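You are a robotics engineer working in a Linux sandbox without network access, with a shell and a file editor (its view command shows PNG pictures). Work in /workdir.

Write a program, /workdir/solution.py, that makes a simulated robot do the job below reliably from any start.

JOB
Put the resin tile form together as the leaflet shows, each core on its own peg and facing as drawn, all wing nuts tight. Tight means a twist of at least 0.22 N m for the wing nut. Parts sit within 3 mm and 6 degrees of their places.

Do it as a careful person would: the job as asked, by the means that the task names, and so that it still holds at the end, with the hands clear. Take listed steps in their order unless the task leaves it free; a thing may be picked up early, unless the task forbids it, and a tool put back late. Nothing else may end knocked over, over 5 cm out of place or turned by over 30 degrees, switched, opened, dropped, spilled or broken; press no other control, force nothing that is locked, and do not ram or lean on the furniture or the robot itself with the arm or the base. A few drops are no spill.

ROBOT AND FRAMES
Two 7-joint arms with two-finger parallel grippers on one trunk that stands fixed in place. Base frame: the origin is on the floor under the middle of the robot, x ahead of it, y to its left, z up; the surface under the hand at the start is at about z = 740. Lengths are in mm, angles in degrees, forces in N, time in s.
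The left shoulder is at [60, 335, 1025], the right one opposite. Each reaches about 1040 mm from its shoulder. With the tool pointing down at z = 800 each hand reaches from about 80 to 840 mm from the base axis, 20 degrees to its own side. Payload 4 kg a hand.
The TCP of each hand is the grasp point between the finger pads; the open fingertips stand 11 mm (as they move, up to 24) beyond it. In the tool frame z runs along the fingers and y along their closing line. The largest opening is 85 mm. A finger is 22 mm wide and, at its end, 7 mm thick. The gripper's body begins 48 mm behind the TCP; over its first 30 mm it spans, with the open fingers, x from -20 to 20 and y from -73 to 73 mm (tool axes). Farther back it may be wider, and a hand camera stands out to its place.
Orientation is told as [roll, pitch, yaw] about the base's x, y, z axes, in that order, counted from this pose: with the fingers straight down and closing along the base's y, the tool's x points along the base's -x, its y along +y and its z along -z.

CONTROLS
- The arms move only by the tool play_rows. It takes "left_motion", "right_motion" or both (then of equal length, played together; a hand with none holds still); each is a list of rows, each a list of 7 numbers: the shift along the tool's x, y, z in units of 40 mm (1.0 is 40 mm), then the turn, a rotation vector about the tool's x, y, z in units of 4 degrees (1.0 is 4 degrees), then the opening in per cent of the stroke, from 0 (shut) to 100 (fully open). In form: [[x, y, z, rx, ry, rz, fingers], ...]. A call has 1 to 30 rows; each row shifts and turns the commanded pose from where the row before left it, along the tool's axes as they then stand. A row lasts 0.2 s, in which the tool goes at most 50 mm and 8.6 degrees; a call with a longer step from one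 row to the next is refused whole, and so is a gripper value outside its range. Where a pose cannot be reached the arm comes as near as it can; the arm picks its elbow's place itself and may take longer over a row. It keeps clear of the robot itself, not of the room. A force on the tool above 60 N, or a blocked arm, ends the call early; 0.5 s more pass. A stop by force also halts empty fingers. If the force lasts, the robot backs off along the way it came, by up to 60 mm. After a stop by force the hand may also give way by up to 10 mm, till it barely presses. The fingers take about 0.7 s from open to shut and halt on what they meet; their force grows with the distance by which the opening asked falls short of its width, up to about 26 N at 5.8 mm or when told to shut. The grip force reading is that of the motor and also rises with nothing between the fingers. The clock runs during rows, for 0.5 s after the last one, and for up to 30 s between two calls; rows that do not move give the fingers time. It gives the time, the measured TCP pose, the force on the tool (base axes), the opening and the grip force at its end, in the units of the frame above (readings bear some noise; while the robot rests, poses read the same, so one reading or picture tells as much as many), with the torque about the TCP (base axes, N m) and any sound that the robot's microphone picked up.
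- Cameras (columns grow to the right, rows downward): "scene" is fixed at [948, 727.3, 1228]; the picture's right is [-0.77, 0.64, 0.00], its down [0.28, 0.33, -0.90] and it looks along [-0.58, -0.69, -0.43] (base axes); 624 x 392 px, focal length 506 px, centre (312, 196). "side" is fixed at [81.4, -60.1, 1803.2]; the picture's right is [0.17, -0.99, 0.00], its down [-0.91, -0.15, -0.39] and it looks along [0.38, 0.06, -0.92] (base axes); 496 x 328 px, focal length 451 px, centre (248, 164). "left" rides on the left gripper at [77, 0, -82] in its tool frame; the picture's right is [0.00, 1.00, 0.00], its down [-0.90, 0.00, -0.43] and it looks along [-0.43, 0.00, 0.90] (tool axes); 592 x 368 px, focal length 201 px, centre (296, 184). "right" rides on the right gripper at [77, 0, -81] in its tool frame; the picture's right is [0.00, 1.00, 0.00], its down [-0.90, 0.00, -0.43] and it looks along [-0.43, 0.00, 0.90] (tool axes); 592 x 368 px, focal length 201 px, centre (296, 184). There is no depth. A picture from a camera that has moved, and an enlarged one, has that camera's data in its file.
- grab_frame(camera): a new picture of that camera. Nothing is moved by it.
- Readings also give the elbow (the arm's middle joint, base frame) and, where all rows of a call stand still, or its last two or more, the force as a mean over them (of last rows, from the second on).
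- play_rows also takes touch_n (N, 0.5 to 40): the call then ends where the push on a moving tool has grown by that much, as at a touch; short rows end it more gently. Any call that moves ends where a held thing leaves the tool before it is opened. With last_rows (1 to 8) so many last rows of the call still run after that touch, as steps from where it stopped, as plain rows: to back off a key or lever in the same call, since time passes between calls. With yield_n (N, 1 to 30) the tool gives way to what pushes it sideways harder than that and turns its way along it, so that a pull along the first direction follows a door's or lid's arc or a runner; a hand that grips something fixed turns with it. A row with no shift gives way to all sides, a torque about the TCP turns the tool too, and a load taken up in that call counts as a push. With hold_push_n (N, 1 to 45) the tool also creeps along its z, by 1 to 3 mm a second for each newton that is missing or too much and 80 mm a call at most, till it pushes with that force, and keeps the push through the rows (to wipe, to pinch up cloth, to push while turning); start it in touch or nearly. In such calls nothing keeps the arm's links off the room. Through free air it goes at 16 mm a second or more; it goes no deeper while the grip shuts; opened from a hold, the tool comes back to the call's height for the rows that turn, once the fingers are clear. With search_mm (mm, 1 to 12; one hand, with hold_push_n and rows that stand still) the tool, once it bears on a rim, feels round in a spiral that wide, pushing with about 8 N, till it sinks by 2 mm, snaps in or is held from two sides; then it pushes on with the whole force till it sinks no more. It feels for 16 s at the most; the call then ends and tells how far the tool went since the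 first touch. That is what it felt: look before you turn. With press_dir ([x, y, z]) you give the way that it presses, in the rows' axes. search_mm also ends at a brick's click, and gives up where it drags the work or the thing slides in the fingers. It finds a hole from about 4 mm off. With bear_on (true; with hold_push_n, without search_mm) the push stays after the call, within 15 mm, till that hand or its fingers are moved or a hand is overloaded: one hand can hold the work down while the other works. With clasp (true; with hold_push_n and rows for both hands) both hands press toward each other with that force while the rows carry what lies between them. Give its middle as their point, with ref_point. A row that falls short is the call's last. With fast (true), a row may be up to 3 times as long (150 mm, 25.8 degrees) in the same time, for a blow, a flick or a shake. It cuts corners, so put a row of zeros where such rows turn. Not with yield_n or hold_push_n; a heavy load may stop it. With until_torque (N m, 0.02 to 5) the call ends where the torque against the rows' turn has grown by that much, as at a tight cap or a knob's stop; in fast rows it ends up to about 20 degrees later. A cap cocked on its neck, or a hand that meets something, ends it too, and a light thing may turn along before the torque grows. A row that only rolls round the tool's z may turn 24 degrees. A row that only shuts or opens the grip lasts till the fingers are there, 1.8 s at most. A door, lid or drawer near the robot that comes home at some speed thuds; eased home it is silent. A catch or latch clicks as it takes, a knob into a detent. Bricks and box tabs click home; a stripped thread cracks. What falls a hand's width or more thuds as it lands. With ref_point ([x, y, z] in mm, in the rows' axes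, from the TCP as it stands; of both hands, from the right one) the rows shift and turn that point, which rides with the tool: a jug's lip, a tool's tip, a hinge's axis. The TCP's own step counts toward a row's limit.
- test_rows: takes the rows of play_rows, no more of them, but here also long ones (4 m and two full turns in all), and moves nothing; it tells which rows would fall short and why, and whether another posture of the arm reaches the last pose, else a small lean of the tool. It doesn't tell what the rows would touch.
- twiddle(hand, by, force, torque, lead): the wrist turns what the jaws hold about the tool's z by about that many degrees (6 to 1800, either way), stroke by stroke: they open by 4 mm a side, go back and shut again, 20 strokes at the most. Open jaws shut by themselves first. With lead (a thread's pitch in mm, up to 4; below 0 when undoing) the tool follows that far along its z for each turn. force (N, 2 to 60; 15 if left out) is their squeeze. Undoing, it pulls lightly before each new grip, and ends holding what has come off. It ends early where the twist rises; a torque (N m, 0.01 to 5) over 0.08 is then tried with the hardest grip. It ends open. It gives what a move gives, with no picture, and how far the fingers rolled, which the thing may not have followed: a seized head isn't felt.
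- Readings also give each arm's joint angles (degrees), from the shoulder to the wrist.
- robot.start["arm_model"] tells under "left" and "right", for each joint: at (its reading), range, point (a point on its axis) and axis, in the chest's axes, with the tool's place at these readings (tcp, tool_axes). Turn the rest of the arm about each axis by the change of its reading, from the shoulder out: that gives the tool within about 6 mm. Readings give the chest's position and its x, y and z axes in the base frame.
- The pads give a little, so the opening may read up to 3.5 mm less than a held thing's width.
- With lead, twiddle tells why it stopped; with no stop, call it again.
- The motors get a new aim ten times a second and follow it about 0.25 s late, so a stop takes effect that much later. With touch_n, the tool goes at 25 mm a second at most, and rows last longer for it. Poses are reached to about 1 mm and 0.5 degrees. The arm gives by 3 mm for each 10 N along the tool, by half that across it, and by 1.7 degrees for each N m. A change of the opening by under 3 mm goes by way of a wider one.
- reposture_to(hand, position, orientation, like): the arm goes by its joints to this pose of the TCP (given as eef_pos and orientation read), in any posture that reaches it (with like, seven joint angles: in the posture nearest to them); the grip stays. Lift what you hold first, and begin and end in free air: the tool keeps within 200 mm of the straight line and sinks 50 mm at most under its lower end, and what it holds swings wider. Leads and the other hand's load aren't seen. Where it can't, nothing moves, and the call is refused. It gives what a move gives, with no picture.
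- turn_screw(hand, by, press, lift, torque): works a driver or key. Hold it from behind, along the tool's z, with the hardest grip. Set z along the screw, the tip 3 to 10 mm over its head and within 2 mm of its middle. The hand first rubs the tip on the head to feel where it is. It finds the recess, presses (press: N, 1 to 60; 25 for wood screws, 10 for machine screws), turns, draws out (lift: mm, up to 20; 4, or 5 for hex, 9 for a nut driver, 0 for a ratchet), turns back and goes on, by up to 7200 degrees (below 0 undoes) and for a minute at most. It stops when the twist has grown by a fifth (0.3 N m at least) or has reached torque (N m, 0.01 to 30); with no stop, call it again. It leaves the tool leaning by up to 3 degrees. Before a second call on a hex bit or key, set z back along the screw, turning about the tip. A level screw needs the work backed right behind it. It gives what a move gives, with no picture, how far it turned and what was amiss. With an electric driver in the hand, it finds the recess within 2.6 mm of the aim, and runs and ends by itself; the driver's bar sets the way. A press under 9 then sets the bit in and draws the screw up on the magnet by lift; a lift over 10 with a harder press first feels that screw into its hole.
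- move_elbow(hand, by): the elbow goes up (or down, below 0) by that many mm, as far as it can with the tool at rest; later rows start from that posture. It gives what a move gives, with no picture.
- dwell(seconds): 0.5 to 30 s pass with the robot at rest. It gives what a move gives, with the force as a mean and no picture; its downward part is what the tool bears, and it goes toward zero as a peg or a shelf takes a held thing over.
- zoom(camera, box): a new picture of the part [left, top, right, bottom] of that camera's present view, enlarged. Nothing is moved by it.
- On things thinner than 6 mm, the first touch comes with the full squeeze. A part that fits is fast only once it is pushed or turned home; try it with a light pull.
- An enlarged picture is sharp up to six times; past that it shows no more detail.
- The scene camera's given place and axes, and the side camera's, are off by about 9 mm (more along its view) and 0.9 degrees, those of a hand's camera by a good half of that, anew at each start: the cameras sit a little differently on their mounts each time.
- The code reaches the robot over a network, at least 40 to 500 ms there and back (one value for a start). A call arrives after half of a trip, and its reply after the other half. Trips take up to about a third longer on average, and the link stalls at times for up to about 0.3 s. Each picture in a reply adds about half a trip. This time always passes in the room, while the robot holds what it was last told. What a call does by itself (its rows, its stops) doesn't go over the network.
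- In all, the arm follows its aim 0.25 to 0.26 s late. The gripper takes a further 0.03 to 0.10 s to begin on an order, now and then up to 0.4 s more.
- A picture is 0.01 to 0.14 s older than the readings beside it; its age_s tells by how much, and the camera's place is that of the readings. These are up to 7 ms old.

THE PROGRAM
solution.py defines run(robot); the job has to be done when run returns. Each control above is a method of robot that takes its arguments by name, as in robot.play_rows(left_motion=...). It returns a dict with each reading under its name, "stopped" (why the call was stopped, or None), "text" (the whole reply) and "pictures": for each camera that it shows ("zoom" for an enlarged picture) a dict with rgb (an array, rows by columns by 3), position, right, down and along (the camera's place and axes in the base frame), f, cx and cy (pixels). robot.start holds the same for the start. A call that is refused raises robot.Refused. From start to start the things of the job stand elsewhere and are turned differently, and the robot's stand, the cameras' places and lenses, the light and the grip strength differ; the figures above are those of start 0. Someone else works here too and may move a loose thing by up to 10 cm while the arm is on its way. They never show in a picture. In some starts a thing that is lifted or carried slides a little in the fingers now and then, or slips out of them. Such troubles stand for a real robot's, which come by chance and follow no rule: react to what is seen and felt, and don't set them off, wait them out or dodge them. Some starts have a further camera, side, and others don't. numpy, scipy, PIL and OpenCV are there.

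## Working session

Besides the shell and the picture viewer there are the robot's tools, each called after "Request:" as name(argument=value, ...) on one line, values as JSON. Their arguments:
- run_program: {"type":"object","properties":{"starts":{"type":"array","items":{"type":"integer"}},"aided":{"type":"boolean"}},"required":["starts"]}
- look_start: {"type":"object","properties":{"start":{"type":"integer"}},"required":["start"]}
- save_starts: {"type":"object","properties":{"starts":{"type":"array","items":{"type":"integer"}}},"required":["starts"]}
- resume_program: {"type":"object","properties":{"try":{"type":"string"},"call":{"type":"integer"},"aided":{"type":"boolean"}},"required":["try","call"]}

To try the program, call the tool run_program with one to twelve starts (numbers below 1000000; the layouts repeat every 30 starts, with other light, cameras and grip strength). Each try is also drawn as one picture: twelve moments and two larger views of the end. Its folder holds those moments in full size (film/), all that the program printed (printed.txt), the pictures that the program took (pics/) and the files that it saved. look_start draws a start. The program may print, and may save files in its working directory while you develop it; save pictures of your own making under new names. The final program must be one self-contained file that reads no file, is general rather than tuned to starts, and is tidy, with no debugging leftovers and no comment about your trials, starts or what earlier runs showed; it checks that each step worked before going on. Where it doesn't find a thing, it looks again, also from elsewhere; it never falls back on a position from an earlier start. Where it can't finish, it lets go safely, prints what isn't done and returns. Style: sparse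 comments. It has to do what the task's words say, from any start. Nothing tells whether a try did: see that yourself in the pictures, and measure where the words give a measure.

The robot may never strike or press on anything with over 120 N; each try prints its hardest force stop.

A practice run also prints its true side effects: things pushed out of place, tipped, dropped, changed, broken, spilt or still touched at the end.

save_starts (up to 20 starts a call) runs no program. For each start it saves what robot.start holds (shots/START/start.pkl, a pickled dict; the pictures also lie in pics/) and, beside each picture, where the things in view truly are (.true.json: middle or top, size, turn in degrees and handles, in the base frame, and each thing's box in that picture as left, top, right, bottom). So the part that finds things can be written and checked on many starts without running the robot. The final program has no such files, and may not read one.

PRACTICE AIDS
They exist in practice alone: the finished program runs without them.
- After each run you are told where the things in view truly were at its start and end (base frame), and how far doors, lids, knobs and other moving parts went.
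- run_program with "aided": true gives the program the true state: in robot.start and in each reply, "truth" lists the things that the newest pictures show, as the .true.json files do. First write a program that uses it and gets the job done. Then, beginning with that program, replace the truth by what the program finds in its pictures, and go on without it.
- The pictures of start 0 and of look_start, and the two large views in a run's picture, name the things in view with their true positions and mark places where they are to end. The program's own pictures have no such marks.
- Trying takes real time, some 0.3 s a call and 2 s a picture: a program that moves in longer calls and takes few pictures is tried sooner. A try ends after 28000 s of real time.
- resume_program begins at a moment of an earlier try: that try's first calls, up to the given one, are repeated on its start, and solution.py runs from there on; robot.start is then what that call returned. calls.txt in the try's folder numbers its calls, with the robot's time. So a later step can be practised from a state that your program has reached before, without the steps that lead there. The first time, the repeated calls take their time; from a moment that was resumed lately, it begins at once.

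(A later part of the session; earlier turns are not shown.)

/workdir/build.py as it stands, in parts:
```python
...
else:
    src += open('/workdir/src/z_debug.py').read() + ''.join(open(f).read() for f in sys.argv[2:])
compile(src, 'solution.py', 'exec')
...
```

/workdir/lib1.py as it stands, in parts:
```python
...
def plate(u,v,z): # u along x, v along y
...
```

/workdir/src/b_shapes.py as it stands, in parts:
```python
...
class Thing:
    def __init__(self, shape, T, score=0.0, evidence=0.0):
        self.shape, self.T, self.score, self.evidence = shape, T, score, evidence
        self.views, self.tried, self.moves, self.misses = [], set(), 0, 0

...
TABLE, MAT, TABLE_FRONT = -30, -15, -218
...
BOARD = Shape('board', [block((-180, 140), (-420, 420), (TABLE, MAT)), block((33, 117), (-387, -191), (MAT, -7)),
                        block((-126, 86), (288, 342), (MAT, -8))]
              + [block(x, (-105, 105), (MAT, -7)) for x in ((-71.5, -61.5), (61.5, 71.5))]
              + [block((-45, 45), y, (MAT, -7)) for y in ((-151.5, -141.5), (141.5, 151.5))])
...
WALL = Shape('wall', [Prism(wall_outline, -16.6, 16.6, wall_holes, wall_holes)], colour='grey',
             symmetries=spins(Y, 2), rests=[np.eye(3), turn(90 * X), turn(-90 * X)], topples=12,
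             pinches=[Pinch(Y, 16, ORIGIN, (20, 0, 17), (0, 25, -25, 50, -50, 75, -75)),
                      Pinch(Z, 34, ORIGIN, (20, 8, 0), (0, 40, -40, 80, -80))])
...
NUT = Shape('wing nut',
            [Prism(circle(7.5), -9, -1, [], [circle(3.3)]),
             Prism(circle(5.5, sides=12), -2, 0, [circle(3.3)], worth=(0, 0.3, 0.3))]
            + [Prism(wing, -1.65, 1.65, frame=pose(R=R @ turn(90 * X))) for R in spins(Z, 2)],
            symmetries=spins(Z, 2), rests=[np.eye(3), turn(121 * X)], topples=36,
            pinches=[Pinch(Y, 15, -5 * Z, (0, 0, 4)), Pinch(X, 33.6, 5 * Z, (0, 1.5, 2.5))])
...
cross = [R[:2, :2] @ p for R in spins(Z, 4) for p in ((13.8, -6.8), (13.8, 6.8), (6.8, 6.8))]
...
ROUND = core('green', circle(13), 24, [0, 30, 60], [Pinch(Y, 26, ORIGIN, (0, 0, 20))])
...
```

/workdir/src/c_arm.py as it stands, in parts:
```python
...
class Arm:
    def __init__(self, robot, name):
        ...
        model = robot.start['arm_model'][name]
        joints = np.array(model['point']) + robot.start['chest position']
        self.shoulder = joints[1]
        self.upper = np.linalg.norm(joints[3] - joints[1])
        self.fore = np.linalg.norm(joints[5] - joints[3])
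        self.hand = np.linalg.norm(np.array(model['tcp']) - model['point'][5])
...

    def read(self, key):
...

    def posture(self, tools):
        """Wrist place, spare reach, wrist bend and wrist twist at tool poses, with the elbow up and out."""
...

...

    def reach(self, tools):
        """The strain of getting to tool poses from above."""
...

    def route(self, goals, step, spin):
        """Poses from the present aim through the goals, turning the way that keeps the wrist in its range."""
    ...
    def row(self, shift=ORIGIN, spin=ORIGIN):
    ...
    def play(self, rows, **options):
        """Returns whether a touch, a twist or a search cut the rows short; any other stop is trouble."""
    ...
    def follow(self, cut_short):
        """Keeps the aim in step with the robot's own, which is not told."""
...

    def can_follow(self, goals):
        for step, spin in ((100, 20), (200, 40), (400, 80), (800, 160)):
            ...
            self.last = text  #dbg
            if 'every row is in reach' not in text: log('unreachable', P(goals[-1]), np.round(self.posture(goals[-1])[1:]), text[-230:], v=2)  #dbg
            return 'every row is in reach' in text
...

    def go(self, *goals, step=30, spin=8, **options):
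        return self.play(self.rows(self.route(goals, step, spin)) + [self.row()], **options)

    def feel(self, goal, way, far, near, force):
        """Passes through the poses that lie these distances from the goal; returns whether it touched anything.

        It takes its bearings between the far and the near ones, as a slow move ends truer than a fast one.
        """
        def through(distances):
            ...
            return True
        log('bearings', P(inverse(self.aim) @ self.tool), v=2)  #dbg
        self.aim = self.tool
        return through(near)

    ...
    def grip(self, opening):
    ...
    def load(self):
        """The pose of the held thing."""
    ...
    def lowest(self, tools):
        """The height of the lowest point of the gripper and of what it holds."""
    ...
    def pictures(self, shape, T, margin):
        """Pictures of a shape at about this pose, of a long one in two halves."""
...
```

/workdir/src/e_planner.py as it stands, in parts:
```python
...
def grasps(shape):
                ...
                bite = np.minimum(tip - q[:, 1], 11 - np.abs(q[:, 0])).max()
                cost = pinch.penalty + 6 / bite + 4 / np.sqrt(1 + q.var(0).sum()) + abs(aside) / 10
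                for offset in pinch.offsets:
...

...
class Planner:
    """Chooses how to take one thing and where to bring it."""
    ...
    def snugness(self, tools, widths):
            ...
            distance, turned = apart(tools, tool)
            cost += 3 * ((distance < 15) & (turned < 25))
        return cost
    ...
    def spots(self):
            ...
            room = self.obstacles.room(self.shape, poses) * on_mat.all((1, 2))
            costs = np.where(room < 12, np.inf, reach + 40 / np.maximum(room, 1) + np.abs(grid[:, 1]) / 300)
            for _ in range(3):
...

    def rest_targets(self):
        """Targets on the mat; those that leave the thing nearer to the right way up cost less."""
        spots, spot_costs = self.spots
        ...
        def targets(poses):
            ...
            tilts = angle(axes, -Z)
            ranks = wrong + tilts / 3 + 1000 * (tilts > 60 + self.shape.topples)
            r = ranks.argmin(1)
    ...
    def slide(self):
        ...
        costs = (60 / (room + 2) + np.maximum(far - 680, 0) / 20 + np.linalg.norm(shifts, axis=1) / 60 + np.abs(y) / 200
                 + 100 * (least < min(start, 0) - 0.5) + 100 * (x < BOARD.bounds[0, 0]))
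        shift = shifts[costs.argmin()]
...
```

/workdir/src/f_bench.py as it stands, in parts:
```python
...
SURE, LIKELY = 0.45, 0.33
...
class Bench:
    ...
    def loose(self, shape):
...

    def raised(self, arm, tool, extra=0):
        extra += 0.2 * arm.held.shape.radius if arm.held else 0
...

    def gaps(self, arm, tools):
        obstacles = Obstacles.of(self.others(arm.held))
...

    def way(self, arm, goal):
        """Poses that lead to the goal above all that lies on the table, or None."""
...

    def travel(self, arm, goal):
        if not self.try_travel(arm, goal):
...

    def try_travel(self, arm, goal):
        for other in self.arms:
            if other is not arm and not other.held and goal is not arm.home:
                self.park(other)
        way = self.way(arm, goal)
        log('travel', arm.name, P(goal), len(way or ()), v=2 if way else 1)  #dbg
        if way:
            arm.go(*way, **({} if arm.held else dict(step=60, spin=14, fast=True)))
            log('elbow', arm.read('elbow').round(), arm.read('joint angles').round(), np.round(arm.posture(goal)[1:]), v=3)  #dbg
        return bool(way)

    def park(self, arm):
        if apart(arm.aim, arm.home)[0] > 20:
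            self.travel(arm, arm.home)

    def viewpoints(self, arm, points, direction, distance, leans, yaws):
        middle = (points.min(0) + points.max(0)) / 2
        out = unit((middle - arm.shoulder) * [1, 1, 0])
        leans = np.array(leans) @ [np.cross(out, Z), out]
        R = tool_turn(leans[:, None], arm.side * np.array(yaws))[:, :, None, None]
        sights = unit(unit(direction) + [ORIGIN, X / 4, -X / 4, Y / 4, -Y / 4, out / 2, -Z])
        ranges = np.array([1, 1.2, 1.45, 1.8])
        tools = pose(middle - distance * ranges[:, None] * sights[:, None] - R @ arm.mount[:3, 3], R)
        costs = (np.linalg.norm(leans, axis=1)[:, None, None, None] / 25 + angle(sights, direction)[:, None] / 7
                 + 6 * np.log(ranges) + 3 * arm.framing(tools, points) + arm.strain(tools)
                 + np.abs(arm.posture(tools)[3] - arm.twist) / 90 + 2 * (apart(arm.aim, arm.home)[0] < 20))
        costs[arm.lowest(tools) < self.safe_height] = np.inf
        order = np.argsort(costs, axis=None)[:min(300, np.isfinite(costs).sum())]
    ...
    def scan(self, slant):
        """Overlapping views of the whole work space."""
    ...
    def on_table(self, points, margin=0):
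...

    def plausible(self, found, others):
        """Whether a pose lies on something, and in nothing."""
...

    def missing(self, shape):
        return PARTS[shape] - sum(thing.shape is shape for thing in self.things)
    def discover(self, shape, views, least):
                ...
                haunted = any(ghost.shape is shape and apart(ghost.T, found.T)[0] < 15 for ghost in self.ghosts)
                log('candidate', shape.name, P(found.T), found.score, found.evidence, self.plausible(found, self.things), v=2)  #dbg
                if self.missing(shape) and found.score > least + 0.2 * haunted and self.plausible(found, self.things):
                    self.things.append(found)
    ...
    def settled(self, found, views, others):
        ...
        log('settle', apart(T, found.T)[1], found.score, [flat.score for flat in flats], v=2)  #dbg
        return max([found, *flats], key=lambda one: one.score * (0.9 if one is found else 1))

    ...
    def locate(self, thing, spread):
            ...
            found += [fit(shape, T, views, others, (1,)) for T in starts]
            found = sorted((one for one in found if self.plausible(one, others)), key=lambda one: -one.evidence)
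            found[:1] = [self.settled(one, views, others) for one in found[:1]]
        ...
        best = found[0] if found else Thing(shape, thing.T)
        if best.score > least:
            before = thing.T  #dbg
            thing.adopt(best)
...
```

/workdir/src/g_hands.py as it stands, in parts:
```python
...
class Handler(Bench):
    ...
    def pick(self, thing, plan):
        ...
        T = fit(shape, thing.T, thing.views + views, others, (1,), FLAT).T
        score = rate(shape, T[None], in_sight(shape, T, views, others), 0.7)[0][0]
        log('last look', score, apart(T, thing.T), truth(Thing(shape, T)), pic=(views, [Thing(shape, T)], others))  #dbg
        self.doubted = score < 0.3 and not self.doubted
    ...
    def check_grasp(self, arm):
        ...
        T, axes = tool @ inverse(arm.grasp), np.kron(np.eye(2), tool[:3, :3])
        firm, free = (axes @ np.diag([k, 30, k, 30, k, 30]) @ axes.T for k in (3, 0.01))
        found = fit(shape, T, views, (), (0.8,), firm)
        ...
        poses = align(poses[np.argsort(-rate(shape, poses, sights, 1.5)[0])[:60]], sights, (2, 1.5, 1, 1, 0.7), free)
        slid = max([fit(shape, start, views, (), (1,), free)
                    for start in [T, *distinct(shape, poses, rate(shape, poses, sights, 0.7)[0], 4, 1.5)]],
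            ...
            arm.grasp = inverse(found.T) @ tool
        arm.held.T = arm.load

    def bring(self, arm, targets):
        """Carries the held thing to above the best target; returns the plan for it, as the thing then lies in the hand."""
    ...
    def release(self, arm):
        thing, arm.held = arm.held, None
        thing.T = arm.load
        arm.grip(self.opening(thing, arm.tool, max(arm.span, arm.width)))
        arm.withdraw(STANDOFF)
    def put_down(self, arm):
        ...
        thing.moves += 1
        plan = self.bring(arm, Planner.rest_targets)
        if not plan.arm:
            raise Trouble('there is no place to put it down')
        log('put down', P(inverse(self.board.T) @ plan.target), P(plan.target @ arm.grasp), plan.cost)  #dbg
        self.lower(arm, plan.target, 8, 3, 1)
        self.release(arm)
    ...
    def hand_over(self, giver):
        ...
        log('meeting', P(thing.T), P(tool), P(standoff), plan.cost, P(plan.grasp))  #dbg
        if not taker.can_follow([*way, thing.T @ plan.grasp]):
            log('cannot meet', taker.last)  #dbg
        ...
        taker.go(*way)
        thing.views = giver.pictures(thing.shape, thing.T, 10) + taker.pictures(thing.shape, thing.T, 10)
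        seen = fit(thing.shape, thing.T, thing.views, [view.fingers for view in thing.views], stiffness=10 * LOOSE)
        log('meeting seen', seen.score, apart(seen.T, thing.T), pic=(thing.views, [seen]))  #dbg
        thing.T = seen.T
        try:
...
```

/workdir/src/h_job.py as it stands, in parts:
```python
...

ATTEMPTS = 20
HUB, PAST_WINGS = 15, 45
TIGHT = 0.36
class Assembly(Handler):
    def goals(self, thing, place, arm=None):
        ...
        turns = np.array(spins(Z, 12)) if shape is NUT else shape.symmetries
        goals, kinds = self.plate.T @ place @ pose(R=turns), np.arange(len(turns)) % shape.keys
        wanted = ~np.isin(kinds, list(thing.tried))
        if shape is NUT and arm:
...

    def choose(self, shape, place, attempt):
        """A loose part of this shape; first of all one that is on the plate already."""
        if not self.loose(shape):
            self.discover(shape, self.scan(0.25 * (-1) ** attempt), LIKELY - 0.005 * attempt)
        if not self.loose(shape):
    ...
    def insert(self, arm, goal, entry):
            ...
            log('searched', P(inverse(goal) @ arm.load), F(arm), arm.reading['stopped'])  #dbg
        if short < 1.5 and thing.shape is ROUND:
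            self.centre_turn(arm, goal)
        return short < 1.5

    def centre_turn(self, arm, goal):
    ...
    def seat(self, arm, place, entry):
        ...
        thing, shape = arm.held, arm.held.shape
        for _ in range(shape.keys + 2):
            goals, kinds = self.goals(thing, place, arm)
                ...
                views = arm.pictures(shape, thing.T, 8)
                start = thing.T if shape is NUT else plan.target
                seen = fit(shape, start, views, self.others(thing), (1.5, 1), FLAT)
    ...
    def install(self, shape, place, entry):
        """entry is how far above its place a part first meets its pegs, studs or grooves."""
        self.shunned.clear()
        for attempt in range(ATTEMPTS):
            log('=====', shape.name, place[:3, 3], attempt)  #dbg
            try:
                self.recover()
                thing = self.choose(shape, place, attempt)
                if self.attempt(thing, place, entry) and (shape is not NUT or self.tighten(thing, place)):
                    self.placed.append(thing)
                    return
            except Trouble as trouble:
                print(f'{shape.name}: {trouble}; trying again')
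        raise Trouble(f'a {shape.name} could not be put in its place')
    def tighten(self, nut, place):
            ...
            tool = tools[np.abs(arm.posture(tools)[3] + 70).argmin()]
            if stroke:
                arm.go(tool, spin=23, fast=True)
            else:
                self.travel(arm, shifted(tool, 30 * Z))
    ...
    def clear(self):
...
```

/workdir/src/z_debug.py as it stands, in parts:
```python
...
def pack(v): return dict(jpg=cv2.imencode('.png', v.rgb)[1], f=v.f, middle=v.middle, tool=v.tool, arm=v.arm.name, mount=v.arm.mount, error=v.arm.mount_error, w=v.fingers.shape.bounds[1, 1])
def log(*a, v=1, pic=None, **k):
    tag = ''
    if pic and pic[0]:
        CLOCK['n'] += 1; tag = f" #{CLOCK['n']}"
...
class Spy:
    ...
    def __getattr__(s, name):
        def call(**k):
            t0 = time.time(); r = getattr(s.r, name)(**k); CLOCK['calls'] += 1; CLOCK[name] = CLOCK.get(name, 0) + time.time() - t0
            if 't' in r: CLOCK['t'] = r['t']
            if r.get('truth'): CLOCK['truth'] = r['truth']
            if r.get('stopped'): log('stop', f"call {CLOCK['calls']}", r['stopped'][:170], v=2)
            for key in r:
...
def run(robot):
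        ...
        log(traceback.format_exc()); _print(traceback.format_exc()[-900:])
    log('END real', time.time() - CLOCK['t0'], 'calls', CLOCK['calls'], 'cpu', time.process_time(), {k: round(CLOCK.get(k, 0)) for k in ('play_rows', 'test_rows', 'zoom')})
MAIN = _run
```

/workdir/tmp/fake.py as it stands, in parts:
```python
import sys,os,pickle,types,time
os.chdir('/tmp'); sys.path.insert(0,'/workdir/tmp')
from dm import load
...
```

```bash
cd /workdir; cp -r src src_016; cat tmp/ed.py; cat > tmp/p1.py <<'EOF'
import sys; sys.path.insert(0,'/workdir/tmp')
from ed import edit
edit('c_arm.py',
("""        joints = np.array(model['point']) + robot.start['chest position']
        self.shoulder""","""        joints = np.array(model['point']) + robot.start['chest position']
        self.chain = np.array(model['at']), joints, unit(model['axis']), self.tool
        self.ranges = np.transpose(model['range'])
        self.shoulder"""),
(("    def posture(self, tools):","    def reach(self, tools):"),'''    def links(self, angles):
        """The tool's pose and the joints' places and axes at these joint angles."""
        rest, places, axes, tool = self.chain
        T, lines = np.eye(4), []
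        for place, axis, R in zip(places, axes, turn(axes * (angles - rest)[:, None])):
            lines.append((apply(T, place), T[:3, :3] @ axis))
            T = T @ pose(place - R @ place, R)
        return T @ tool, *np.transpose(lines, (1, 0, 2))

    def swivel(self, angles):
        """How far the elbow is swung from its highest place."""
        _, shoulder, _, elbow, _, wrist, _ = self.links(angles)[1]
        return angle(np.cross(wrist - shoulder, elbow - shoulder), np.cross(wrist - shoulder, Z))

    def forecast(self, poses):
        """The joint angles at each of these poses; the robot moves its joints as little as it can."""
        angles = self.read('joint angles')
        for goal in poses:
            for _ in range(2):
                tool, places, axes = self.links(angles)
                jacobian = np.vstack([np.cross(axes, tool[:3, 3] - places).T / 1000, axes.T])
                miss = np.append(np.degrees(goal[:3, 3] - tool[:3, 3]) / 1000, turn_vector(goal[:3, :3] @ tool[:3, :3].T))
                free = np.ones(7)
                for _ in range(2):
                    J = jacobian * free
                    wanted = angles + J.T @ np.linalg.solve(J @ J.T + 1e-4 * np.eye(6), miss)
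                    free = wanted == np.clip(wanted, *self.ranges)
                angles = np.clip(wanted, *self.ranges)
            yield angles

    def at_ease(self, poses, strict):
        """The first of the poses, as long as the elbow stays in the work space.

        If strict, it must also stay up, and the wrist must not flip over.
        """
        farthest = max(self.limit + 50, self.side * self.read('elbow')[1] + 15)
        widest = max(50, self.swivel(self.read('joint angles')) + 5) if strict else np.inf
        for count, angles in enumerate(self.forecast(poses)):
            if self.side * self.links(angles)[1][3, 1] > farthest or self.swivel(angles) > widest:
                return poses[:count]
            if strict and (angles[5] < 6 or abs(angles[4]) > 130):
                return poses[:0]
        return poses

    def raise_elbow(self, tolerated):
        if self.swivel(self.read('joint angles')) > tolerated:
            before = self.swivel(self.read('joint angles')), self.tool  #dbg
            self.reading = self.robot.move_elbow(hand=self.name, by=350)
            log('raised elbow', self.name, before[0], self.swivel(self.read('joint angles')), apart(before[1], self.tool), apart(self.aim, self.tool), self.reading['stopped'], self.reading['text'][:100], v=2)  #dbg
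            self.follow(self.reading['stopped'])

    def posture(self, tools):
        """Wrist place, spare reach, wrist bend, twist and droop at tool poses, with the elbow up and out."""
        x, y, z, p = np.moveaxis(tools[..., :3, :], -1, 0)
        wrist = p - self.hand * z
        length, e = np.linalg.norm(wrist - self.shoulder, axis=-1), unit(wrist - self.shoulder)
        spare = np.minimum(self.upper + self.fore - length, length - 270)
        d = np.minimum(length, self.upper + self.fore - 0.1)[..., None]
        along = (self.upper ** 2 - self.fore ** 2 + d ** 2) / (2 * d)
        up = unit(Z - e * e[..., 2:])
        up = unit(up - 0.47 * self.side * np.cross(e, up))
        forearm = e * (d - along) - up * np.sqrt(np.maximum(self.upper ** 2 - along ** 2, 0))
        twist = np.degrees(np.arctan2(-(forearm * y).sum(-1), (forearm * x).sum(-1)))
        return wrist, spare, angle(forearm, z), twist, 90 - angle(np.cross(forearm, np.cross(e, up)), -z)

    def strain(self, tools):
        """A cost for nearness to the arm's limits; infinite out of reach."""
        wrist, spare, bend, twist, droop = self.posture(tools)
        reached = ((spare > 5) & (bend > 22) & (bend < 113) & (np.abs(twist) < 160) & (droop > -5)
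                   & ((wrist[..., 0] > 240) | (wrist[..., 2] > 1010)) & (self.side * wrist[..., 1] > -240)
                   & (self.side * wrist[..., 1] < self.limit) & (self.side * tools[..., 1, 3] < self.limit))
        excesses = 30 - spare, np.abs(twist) - 135, 40 - bend, bend - 103, 15 - droop
        return np.where(reached, sum(np.maximum(excess, 0) / 15 for excess in excesses), np.inf)

'''),
(("    def can_follow(self, goals):","        try:\n            text"),'''    def can_follow(self, poses):
        rows = self.rows(poses[np.unique(np.linspace(0, len(poses) - 1, 25).round().astype(int))])
'''),
("P(goals[-1]), np.round(self.posture(goals[-1])[1:])","P(poses[-1]), np.round(self.posture(poses[-1])[1:])"),
("""    def go(self, *goals, step=30, spin=8, **options):
        return self.play(self.rows(self.route(goals, step, spin)) + [self.row()], **options)
""","""    def go(self, *goals, step=30, spin=8, **options):
        return self.play(self.rows(self.route(goals, step, spin)) + [self.row()], **options)

    def take_bearings(self):
        log('bearings', P(inverse(self.aim) @ self.tool), v=2)  #dbg
        self.aim = self.tool
"""),
("""        log('bearings', P(inverse(self.aim) @ self.tool), v=2)  #dbg
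        self.aim = self.tool
        return through(near)""","""        self.take_bearings()
        return through(near)"""),
)
edit('f_bench.py',
(("    def raised(self, arm, tool, extra=0):","    def gaps("),'''    def raised(self, arm, tools, extra=0):
        """The poses lifted above what lies on the table; a held part stays low unless it is near the form."""
        height = self.safe_height + extra
        if arm.held:
            radius, places = arm.held.shape.radius, (inverse(self.plate.T) @ tools @ inverse(arm.grasp))[..., :2, 3]
            height += 0.2 * radius - np.clip((np.abs(places) - [65, 150]).max(-1) - radius, 0, 40)
        return shifted(tools, np.maximum(height - arm.lowest(tools), 0)[..., None] * Z)

'''),
(("    def way(self, arm, goal):","    def travel("),'''    def ways(self, arm, goal):
        """Rows of poses that lead to the goal above all that lies on the table."""
        middle = (arm.aim[:3, 3] + goal[:3, 3]) / 2
        turns = [tool_turn(ORIGIN, lean_and_yaw(tool[:3, :3])[1]) for tool in (arm.aim, goal)]
        detours = [[]] + [[pose([x, middle[1], self.safe_height + 110], R) for R in turns] for x in (middle[0], 480)]
        lane = self.lane(arm.load[:3, 3], (goal @ inverse(arm.grasp))[:3, 3]) if arm.held else []
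        if len(lane):
            detours.insert(0, [self.raised(arm, pose(point, R)) for point, R in zip(lane, turns)])
        for detour, extra in itertools.product(detours, (0, 40, 90)):
            start, end = self.raised(arm, arm.aim, extra), self.raised(arm, goal, extra)
            poses = arm.route([start, start, *detour, end, end, goal], *((25, 8) if arm.held else (50, 14)))
            across = slice(apart(poses, start)[0].argmin(), len(poses) - apart(poses[::-1], end)[0].argmin())
            poses[across][1:] = self.raised(arm, poses[across][1:], extra)
            gaps = self.gaps(arm, poses[across])
            if gaps.min() > (12 if arm.held and not extra else max(min(gaps[0], gaps[-1]) - 3, 0)):
                yield poses

'''),
(("    def try_travel(self, arm, goal):","    def park("),'''    def try_travel(self, arm, goal):
        """Goes to the goal, in stages if the elbow has to be raised on the way; returns whether it got there."""
        for other in self.arms:
            if other is not arm and not other.held and goal is not arm.home:
                self.park(other)
        for stage in range(4):
            arm.raise_elbow(15 if stage else 35)
            chosen, whole, refusals = [], False, 0
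            for way in self.ways(arm, goal):
                part = arm.at_ease(way, stage < 3)
                if len(part) == len(way) or len(part) > 4 > len(chosen):
                    if arm.can_follow(part):
                        chosen, whole = part, len(part) == len(way)
                    else:
                        refusals += 1
                if whole or refusals > 3:
                    break
            log('travel', arm.name, P(goal), len(chosen), stage, whole, refusals, v=2 if whole else 1)  #dbg
            if len(chosen):
                foreseen = list(arm.forecast(chosen))[-1]  #dbg
                arm.play(arm.rows(chosen) + [arm.row()], fast=not arm.held)
                log('elbow', arm.read('elbow').round(), arm.read('joint angles').round(), np.round(arm.posture(goal)[1:]), 'off', np.abs(foreseen - arm.read('joint angles')).max(), v=3)  #dbg
            if whole or (refusals > 3 and arm.swivel(arm.read('joint angles')) < 15):
                return whole
        return False

'''),
(("    def plausible(self, found, others):","    def missing("),'''    def plausible(self, found, views, others):
        """Whether a pose lies on something and in nothing, and enough of it would show."""
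        shape, places = found.shape, apply(inverse(self.board.T), found.corners)
        on_mat = (np.abs(places - BOARD.bounds.mean(0)) < np.ptp(BOARD.bounds, axis=0) / 2 - 4)[:, :2].all(1)
        inner = apply(found.T, np.vstack([shape.inside, shape.inside.mean(0)]))
        depth = min(solid.depth(apply(inverse(other.T), inner)).min() for other in others for solid in other.shape.solids)
        twins = apply(inverse(found.T), [other.centre for other in others if other.shape is shape] or np.empty((0, 3)))
        shown, whole = (sum(view.match(edges, found.T[None]).weight.sum() for view, edges in in_sight(shape, found.T, views, by))
                        for by in (others, ()))
        log('plausible', depth, (places[:, 2] - np.where(on_mat, MAT, TABLE)).min(), shown / max(whole, 1), v=9)  #dbg
        return (depth > -5 and (places[:, 2] > np.where(on_mat, MAT, TABLE) - 7).all() and shown > 0.3 * whole
                and not (np.abs(twins) < shape.bounds[1] + 2).all(1).any()
                and self.on_table(found.centre) and supported(shape, found.T[None], others)[0])

'''),
("found.evidence, self.plausible(found, self.things), v=2)","found.evidence, v=2)"),
("0.2 * haunted and self.plausible(found, self.things):","0.2 * haunted and self.plausible(found, views, self.things):"),
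("""        return max([found, *flats], key=lambda one: one.score * (0.9 if one is found else 1))""",
"""        best = max([found, *flats], key=lambda one: one.score * (0.9 if one is found else 1))
        return Thing(found.shape, best.T, max(best.score, found.score), best.evidence)"""),
("if self.plausible(one, others))","if self.plausible(one, views, others))"),
("""        if best.score > least:
            before = thing.T  #dbg""","""        if thing.handled and np.linalg.norm(best.centre - thing.centre) < 6:
            least = LIKELY
        if best.score > least:
            before = thing.T  #dbg"""),
)
edit('b_shapes.py',
("self.views, self.tried, self.moves, self.misses = [], set(), 0, 0","self.views, self.tried, self.moves, self.misses, self.handled = [], set(), 0, 0, False"),
)
edit('e_planner.py',
("cost = pinch.penalty + 6 / bite +","cost = pinch.penalty + 6 / bite + 3 * (bite < 3) +"),
("cost += 3 * ((distance < 15) & (turned < 25))","cost += 3 * ((distance < 30) & (turned < 25))"),
("""            costs = np.where(room < 12, np.inf, reach + 40 / np.maximum(room, 1) + np.abs(grid[:, 1]) / 300)""",
"""            remote = np.abs(grid[:, 1]) / 300 + np.maximum(-110 - grid[:, 0], 0) / 40
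            costs = np.where(room < 12, np.inf, reach + 40 / np.maximum(room, 1) + remote)"""),
("""    def rest_targets(self):
        \"\"\"Targets on the mat; those that leave the thing nearer to the right way up cost less.\"\"\"""",
"""    def rest_targets(self, righting=True):
        \"\"\"Targets on the mat; those that leave the thing nearer to the right way up cost less.\"\"\""""),
("ranks = wrong + tilts / 3","ranks = wrong * righting + tilts / 3"),
("100 * (x < BOARD.bounds[0, 0]))","100 * (x < min(BOARD.bounds[0, 0], x.mean() - 1)))"),
)
edit('g_hands.py',
("""        score = rate(shape, T[None], in_sight(shape, T, views, others), 0.7)[0][0]
""","""        score, thing.views = rate(shape, T[None], in_sight(shape, T, views, others), 0.7)[0][0], []
"""),
("np.diag([k, 30, k, 30, k, 30])","np.diag([k, 3, k, 30, k, 30])"),
(("        slid = max([fit(shape, start","        arm.held.T = arm.load\n\n    def bring"),'''        slid = [fit(shape, start, views, (), (1,), free)
                for start in [T, *distinct(shape, poses, rate(shape, poses, sights, 0.7)[0], 4, 1.5)]]
        held = found  #dbg
        found = max([found] + [one for one in slid if one.score > 0.35 and one.evidence > found.evidence],
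                    key=lambda one: one.score - 0.07 * (one is not found) - apart(one.T, T)[1] / 100)
        best = max(slid, key=lambda one: one.evidence)  #dbg
        log('in hand', arm.width, held.score, D(tool, T, held.T), '| slid', best.score, D(tool, T, best.T), truth(Thing(shape, T), tool), '' if found is held else 'TAKEN' + D(tool, T, found.T), pic=(views, [found, best]))  #dbg
        if found.score > 0.25:
            arm.grasp = inverse(found.T) @ tool
'''),
("""        thing.T = arm.load
        arm.grip(self.opening""","""        thing.T, thing.handled = arm.load, True
        arm.grip(self.opening"""),
("""        plan = self.bring(arm, Planner.rest_targets)
        if not plan.arm:
""","""        plan = self.bring(arm, Planner.rest_targets)
        if not plan.arm:
            plan = self.bring(arm, lambda planner: planner.rest_targets(False))
        if not plan.arm:
"""),
("if not taker.can_follow([*way, thing.T @ plan.grasp]):","if not taker.can_follow(taker.route([*way, thing.T @ plan.grasp], 50, 14)):"),
("""        thing.views = giver.pictures(thing.shape, thing.T, 10) + taker.pictures(thing.shape, thing.T, 10)
        seen = fit(thing.shape, thing.T, thing.views, [view.fingers for view in thing.views], stiffness=10 * LOOSE)
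        log('meeting seen', seen.score, apart(seen.T, thing.T), pic=(thing.views, [seen]))  #dbg
""","""        views = giver.pictures(thing.shape, thing.T, 10) + taker.pictures(thing.shape, thing.T, 10)
        seen = fit(thing.shape, thing.T, views, [view.fingers for view in views], stiffness=10 * LOOSE)
        log('meeting seen', seen.score, apart(seen.T, thing.T), pic=(views, [seen]))  #dbg
"""),
)
edit('h_job.py',
("""ATTEMPTS = 20
""","""ATTEMPTS, SCANS = 20, 4
NUDGES = 1.2 * np.array([ORIGIN, X, -X, Y, -Y])
"""),
("""        goals, kinds = self.plate.T @ place @ pose(R=turns), np.arange(len(turns)) % shape.keys
""","""        goals = self.plate.T @ place @ pose(NUDGES[thing.misses % len(NUDGES)] * (shape is WALL), turns)
        kinds = np.arange(len(turns)) % shape.keys
"""),
(("    def choose(self, shape, place, attempt):","        if not self.loose(shape):\n            raise"),'''    def choose(self, shape, place):
        """A loose part of this shape; first of all one that is on the plate already."""
        if not self.loose(shape) and self.scans < SCANS:
            self.scans += 1
            self.discover(shape, self.scan(0.25 * (-1) ** self.scans), LIKELY - 0.02 * self.scans)
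'''),
("""        if short < 1.5 and thing.shape is ROUND:
            self.centre_turn(arm, goal)
        return short < 1.5
""","""        down = short < min(entry / 4, 5)
        if down and thing.shape is ROUND:
            self.centre_turn(arm, goal)
        return down
"""),
("for _ in range(shape.keys + 2):","for _ in range(len(NUDGES) if shape is WALL else shape.keys + 2):"),
("start = thing.T if shape is NUT else plan.target","start = thing.T if shape is NUT else pose(self.plate.T[:3] @ place[:, 3], plan.target[:3, :3])"),
("""        self.shunned.clear()
        for attempt in range(ATTEMPTS):
            log('=====', shape.name, place[:3, 3], attempt)  #dbg""","""        self.shunned, self.scans = [], 0
        for _ in range(ATTEMPTS):
            log('=====', shape.name, place[:3, 3], _)  #dbg"""),
("self.choose(shape, place, attempt)","self.choose(shape, place)"),
("""                    self.placed.append(thing)
                    return
""","""                    self.placed.append(thing)
                    thing.views = []
                    return
"""),
("""            if stroke:
                arm.go(tool""","""            if stroke:
                arm.take_bearings()
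                arm.go(tool"""),
)
edit('z_debug.py',
("""def log(*a, v=1, pic=None, **k):
""","""def log(*a, v=1, pic=None, **k):
    if v > 5: return
"""),
("""            if 't' in r: CLOCK['t'] = r['t']
""","""            if 't' in r: CLOCK['t'] = r['t']
            if CLOCK['t'] > 4300 or time.time() - CLOCK['t0'] > 8000: raise RuntimeError('time cap')
"""),
("'cpu', time.process_time(),","'cpu', time.process_time(), 'rss', __import__('resource').getrusage(0).ru_maxrss // 1024,"),
)
EOF
python tmp/p1.py; python build.py debug; sed -n 1,60p tmp/fake.py
```

```text
def edit(p,*pairs):
    p='/workdir/src/'+p; s=open(p).read()
    for a,b in pairs:
        if isinstance(a,tuple):
            i=s.index(a[0]); j=s.index(a[1],i) if a[1] else len(s); s=s[:i]+b+s[j:]
        else:
            assert s.count(a)==1,(p,a,s.count(a)); s=s.replace(a,b)
    open(p,'w').write(s)
2091 lines
import sys,os,pickle,types,time
os.chdir('/tmp'); sys.path.insert(0,'/workdir/tmp')
from dm import load
import glob
src=''.join(open(f).read() for f in sorted(glob.glob('/workdir/src/[a-z]_*.py')))
open('/workdir/tmp/_all2.py','w').write(src)
exec(compile(src,'/workdir/tmp/_all2.py','exec'))
BYN={s.name:s for s in PARTS}
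class Fake:
    class Refused(Exception): pass
    def __init__(s,start):
        s.start=start; s.r={k:v for k,v in start.items() if k.startswith(('left_','right_'))}; s.t=0; s.expect=0
    def bind(s,arms): s.arms={a.name:a for a in arms}; s.T={a.name:a.tool for a in arms}
    def play_rows(s,**k):
        n='left' if 'left_motion' in k else 'right'; rows=np.array(k[n+'_motion']); a=s.arms[n]; assert 1<=len(rows)<=30
        for r in rows:
            sh,tu=np.linalg.norm(r[:3])*40,np.linalg.norm(r[3:6])*4; m=3 if k.get('fast') else 1
            assert sh<=50*m and (tu<=8.6*m or (tu<=24 and abs(r[3])+abs(r[4])<1e-3)) and 0<=r[6]<=100,(r,k.keys())
            s.T[n]=s.T[n]@pose(40*r[:3],turn(4*r[3:6]))
        T=s.T[n]; s.t+=len(rows)*.2+.8; CLOCK['t']=s.t
        s.r[n+'_eef_pos']=T[:3,3]; s.r[n+'_orientation']=Rotation.from_matrix(T[:3,:3]@DOWN).as_euler('xyz',degrees=True)
        s.r[n+'_grip_width']=max(rows[-1][6]*.85,s.expect); s.r[n+'_elbow']=np.zeros(3); s.r[n+'_joint angles']=[0]*6+[a.side*a.posture(T)[3]]
        return dict(s.r,stopped=None,text='')
    def test_rows(s,**k):
        n='left' if 'left_motion' in k else 'right'; T=s.T[n]; a=s.arms[n]
        for r in np.array(k[n+'_motion']):
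            T=T@pose(40*r[:3],turn(4*r[3:6])); w,spare,bend,tw=a.posture(T)
            if spare<0 or bend>118 or abs(tw)>172: return dict(text=f'short {spare:.0f} {bend:.0f} {tw:.0f}')
        return dict(text='every row is in reach')
def picture(self,points):
    self.robot.t+=1; return types.SimpleNamespace(tool=self.tool,fingers=None,arm=self)
Arm.picture=picture
def fit(shape,T,*a,**k): return Thing(shape,T,0.9,100)
def rate(shape,poses,*a): return np.full((2,len(poses)),.9)
def in_sight(*a): return []
def search(*a,**k): return []
def align(p,*a): return p
Bench.on_studs=lambda *a:[]
def settled(self,found,*a):
    T=nearest_rest(found.shape,found.T)[0]; drops=self.floors(found.centre)+.3-apply(T,found.shape.corners)[:,2].min(); d=drops[np.abs(drops).argmin()]
    return Thing(found.shape,shifted(T,d*Z),.9,100) if abs(d)<3 and apart(T,found.T)[1]<7 else found
Bench.settled=settled
Arm.feel=lambda self,goal,way,far,near,force,f=Arm.feel: f(self,goal,way,far,np.maximum(near,0),force)
def release(self,arm,f=Handler.release):
    t=arm.held; f(self,arm)
Handler.release=release
_log=log
def log(*a,pic=None,**k): _log(*a,**k)
def keep(*a): pass
th=Handler.take_hold
def take_hold(self,arm,thing,plan): arm.robot.expect=plan.width; th(self,arm,thing,plan)
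Handler.take_hold=take_hold
Assembly.tighten=lambda *a:True
Bench.plausible=lambda *a:True
def drag(self,thing,d=Handler.drag):
    plan,shift=self.planner(thing).slide(); d(self,thing); thing.T=shifted(thing.T,shift)
Handler.drag=drag
res=pickle.load(open('/workdir/tmp/res.pkl','rb')); cal=pickle.load(open('/workdir/tmp/cal.pkl','rb'))
LF={0:(285.6,-25,-84.4),1:(296.6,-38,-89),2:(304,-15,-86.7),4:(307,7,-79.3),8:(259,-66,-87.4),10:(294.6,31,-85.7),11:(292.7,-36,-91.7),12:(287.8,8,-99.5),14:(285,62,-94.6),15:(305,42,-83.8),17:(303,52,-96.8),19:(313,-18,-81.6),29:(294,33,-89.9)}
for s in map(int,sys.argv[1:]):
```

```bash
cd /workdir; ls; wc -l src/*; ls tmp | head -100; free -m
```

```text
build.py
lib0.py
lib1.py
pics
runs
shots
solution.py
src
src_013
src_016
start0
tmp
    92 src/a_head.py
   240 src/b_shapes.py
   268 src/c_arm.py
   364 src/d_vision.py
   274 src/e_planner.py
   333 src/f_bench.py
   203 src/g_hands.py
   235 src/h_job.py
    76 src/z_debug.py
  2085 total
_all.py
_all2.py
_all3.py
a.jpg
a.png
b.png
ba0.py
bias.py
bias2.py
cal.pkl
cal0.npy
collect_main.py
dev.py
dm.py
ed.py
elb.py
elb2.py
ev.py
f1.out
f2.out
fake.py
fake0.txt
fake1.txt
fake10.txt
fake11.txt
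fake12.txt
fake14.txt
fake15.txt
fake17.txt
fake19.txt
fake2.txt
fake29.txt
fake4.txt
fake8.txt
geo.py
gr.py
ik.py
ik2.py
ik3.py
ins.py
lg.sh
m_left_0.png
m_left_1.png
m_left_2.png
m_right_0.png
m_right_1.png
m_right_2.png
m_scene_0.png
m_scene_1.png
m_scene_2.png
m_side_0.png
m_side_1.png
m_side_2.png
mm.py
mon.txt
mont.py
o.jpg
o1.txt
o2.txt
p1.py
res.pkl
slid.py
t1.py
t10.py
t11.py
t12.py
t13.py
t2.py
t3.py
t4.py
t5.py
t6.py
t7.py
t8.py
t9.py
travels.pkl
truths.py
v.jpg
v1.py
v2.py
v3.py
v4.py
vh.py
w1.py
w2.py
x_hard.py
x_move.py
               total        used        free      shared  buff/cache   available
Mem:            3987         348        3661          13         203        3638
Swap:              0           0           0
```

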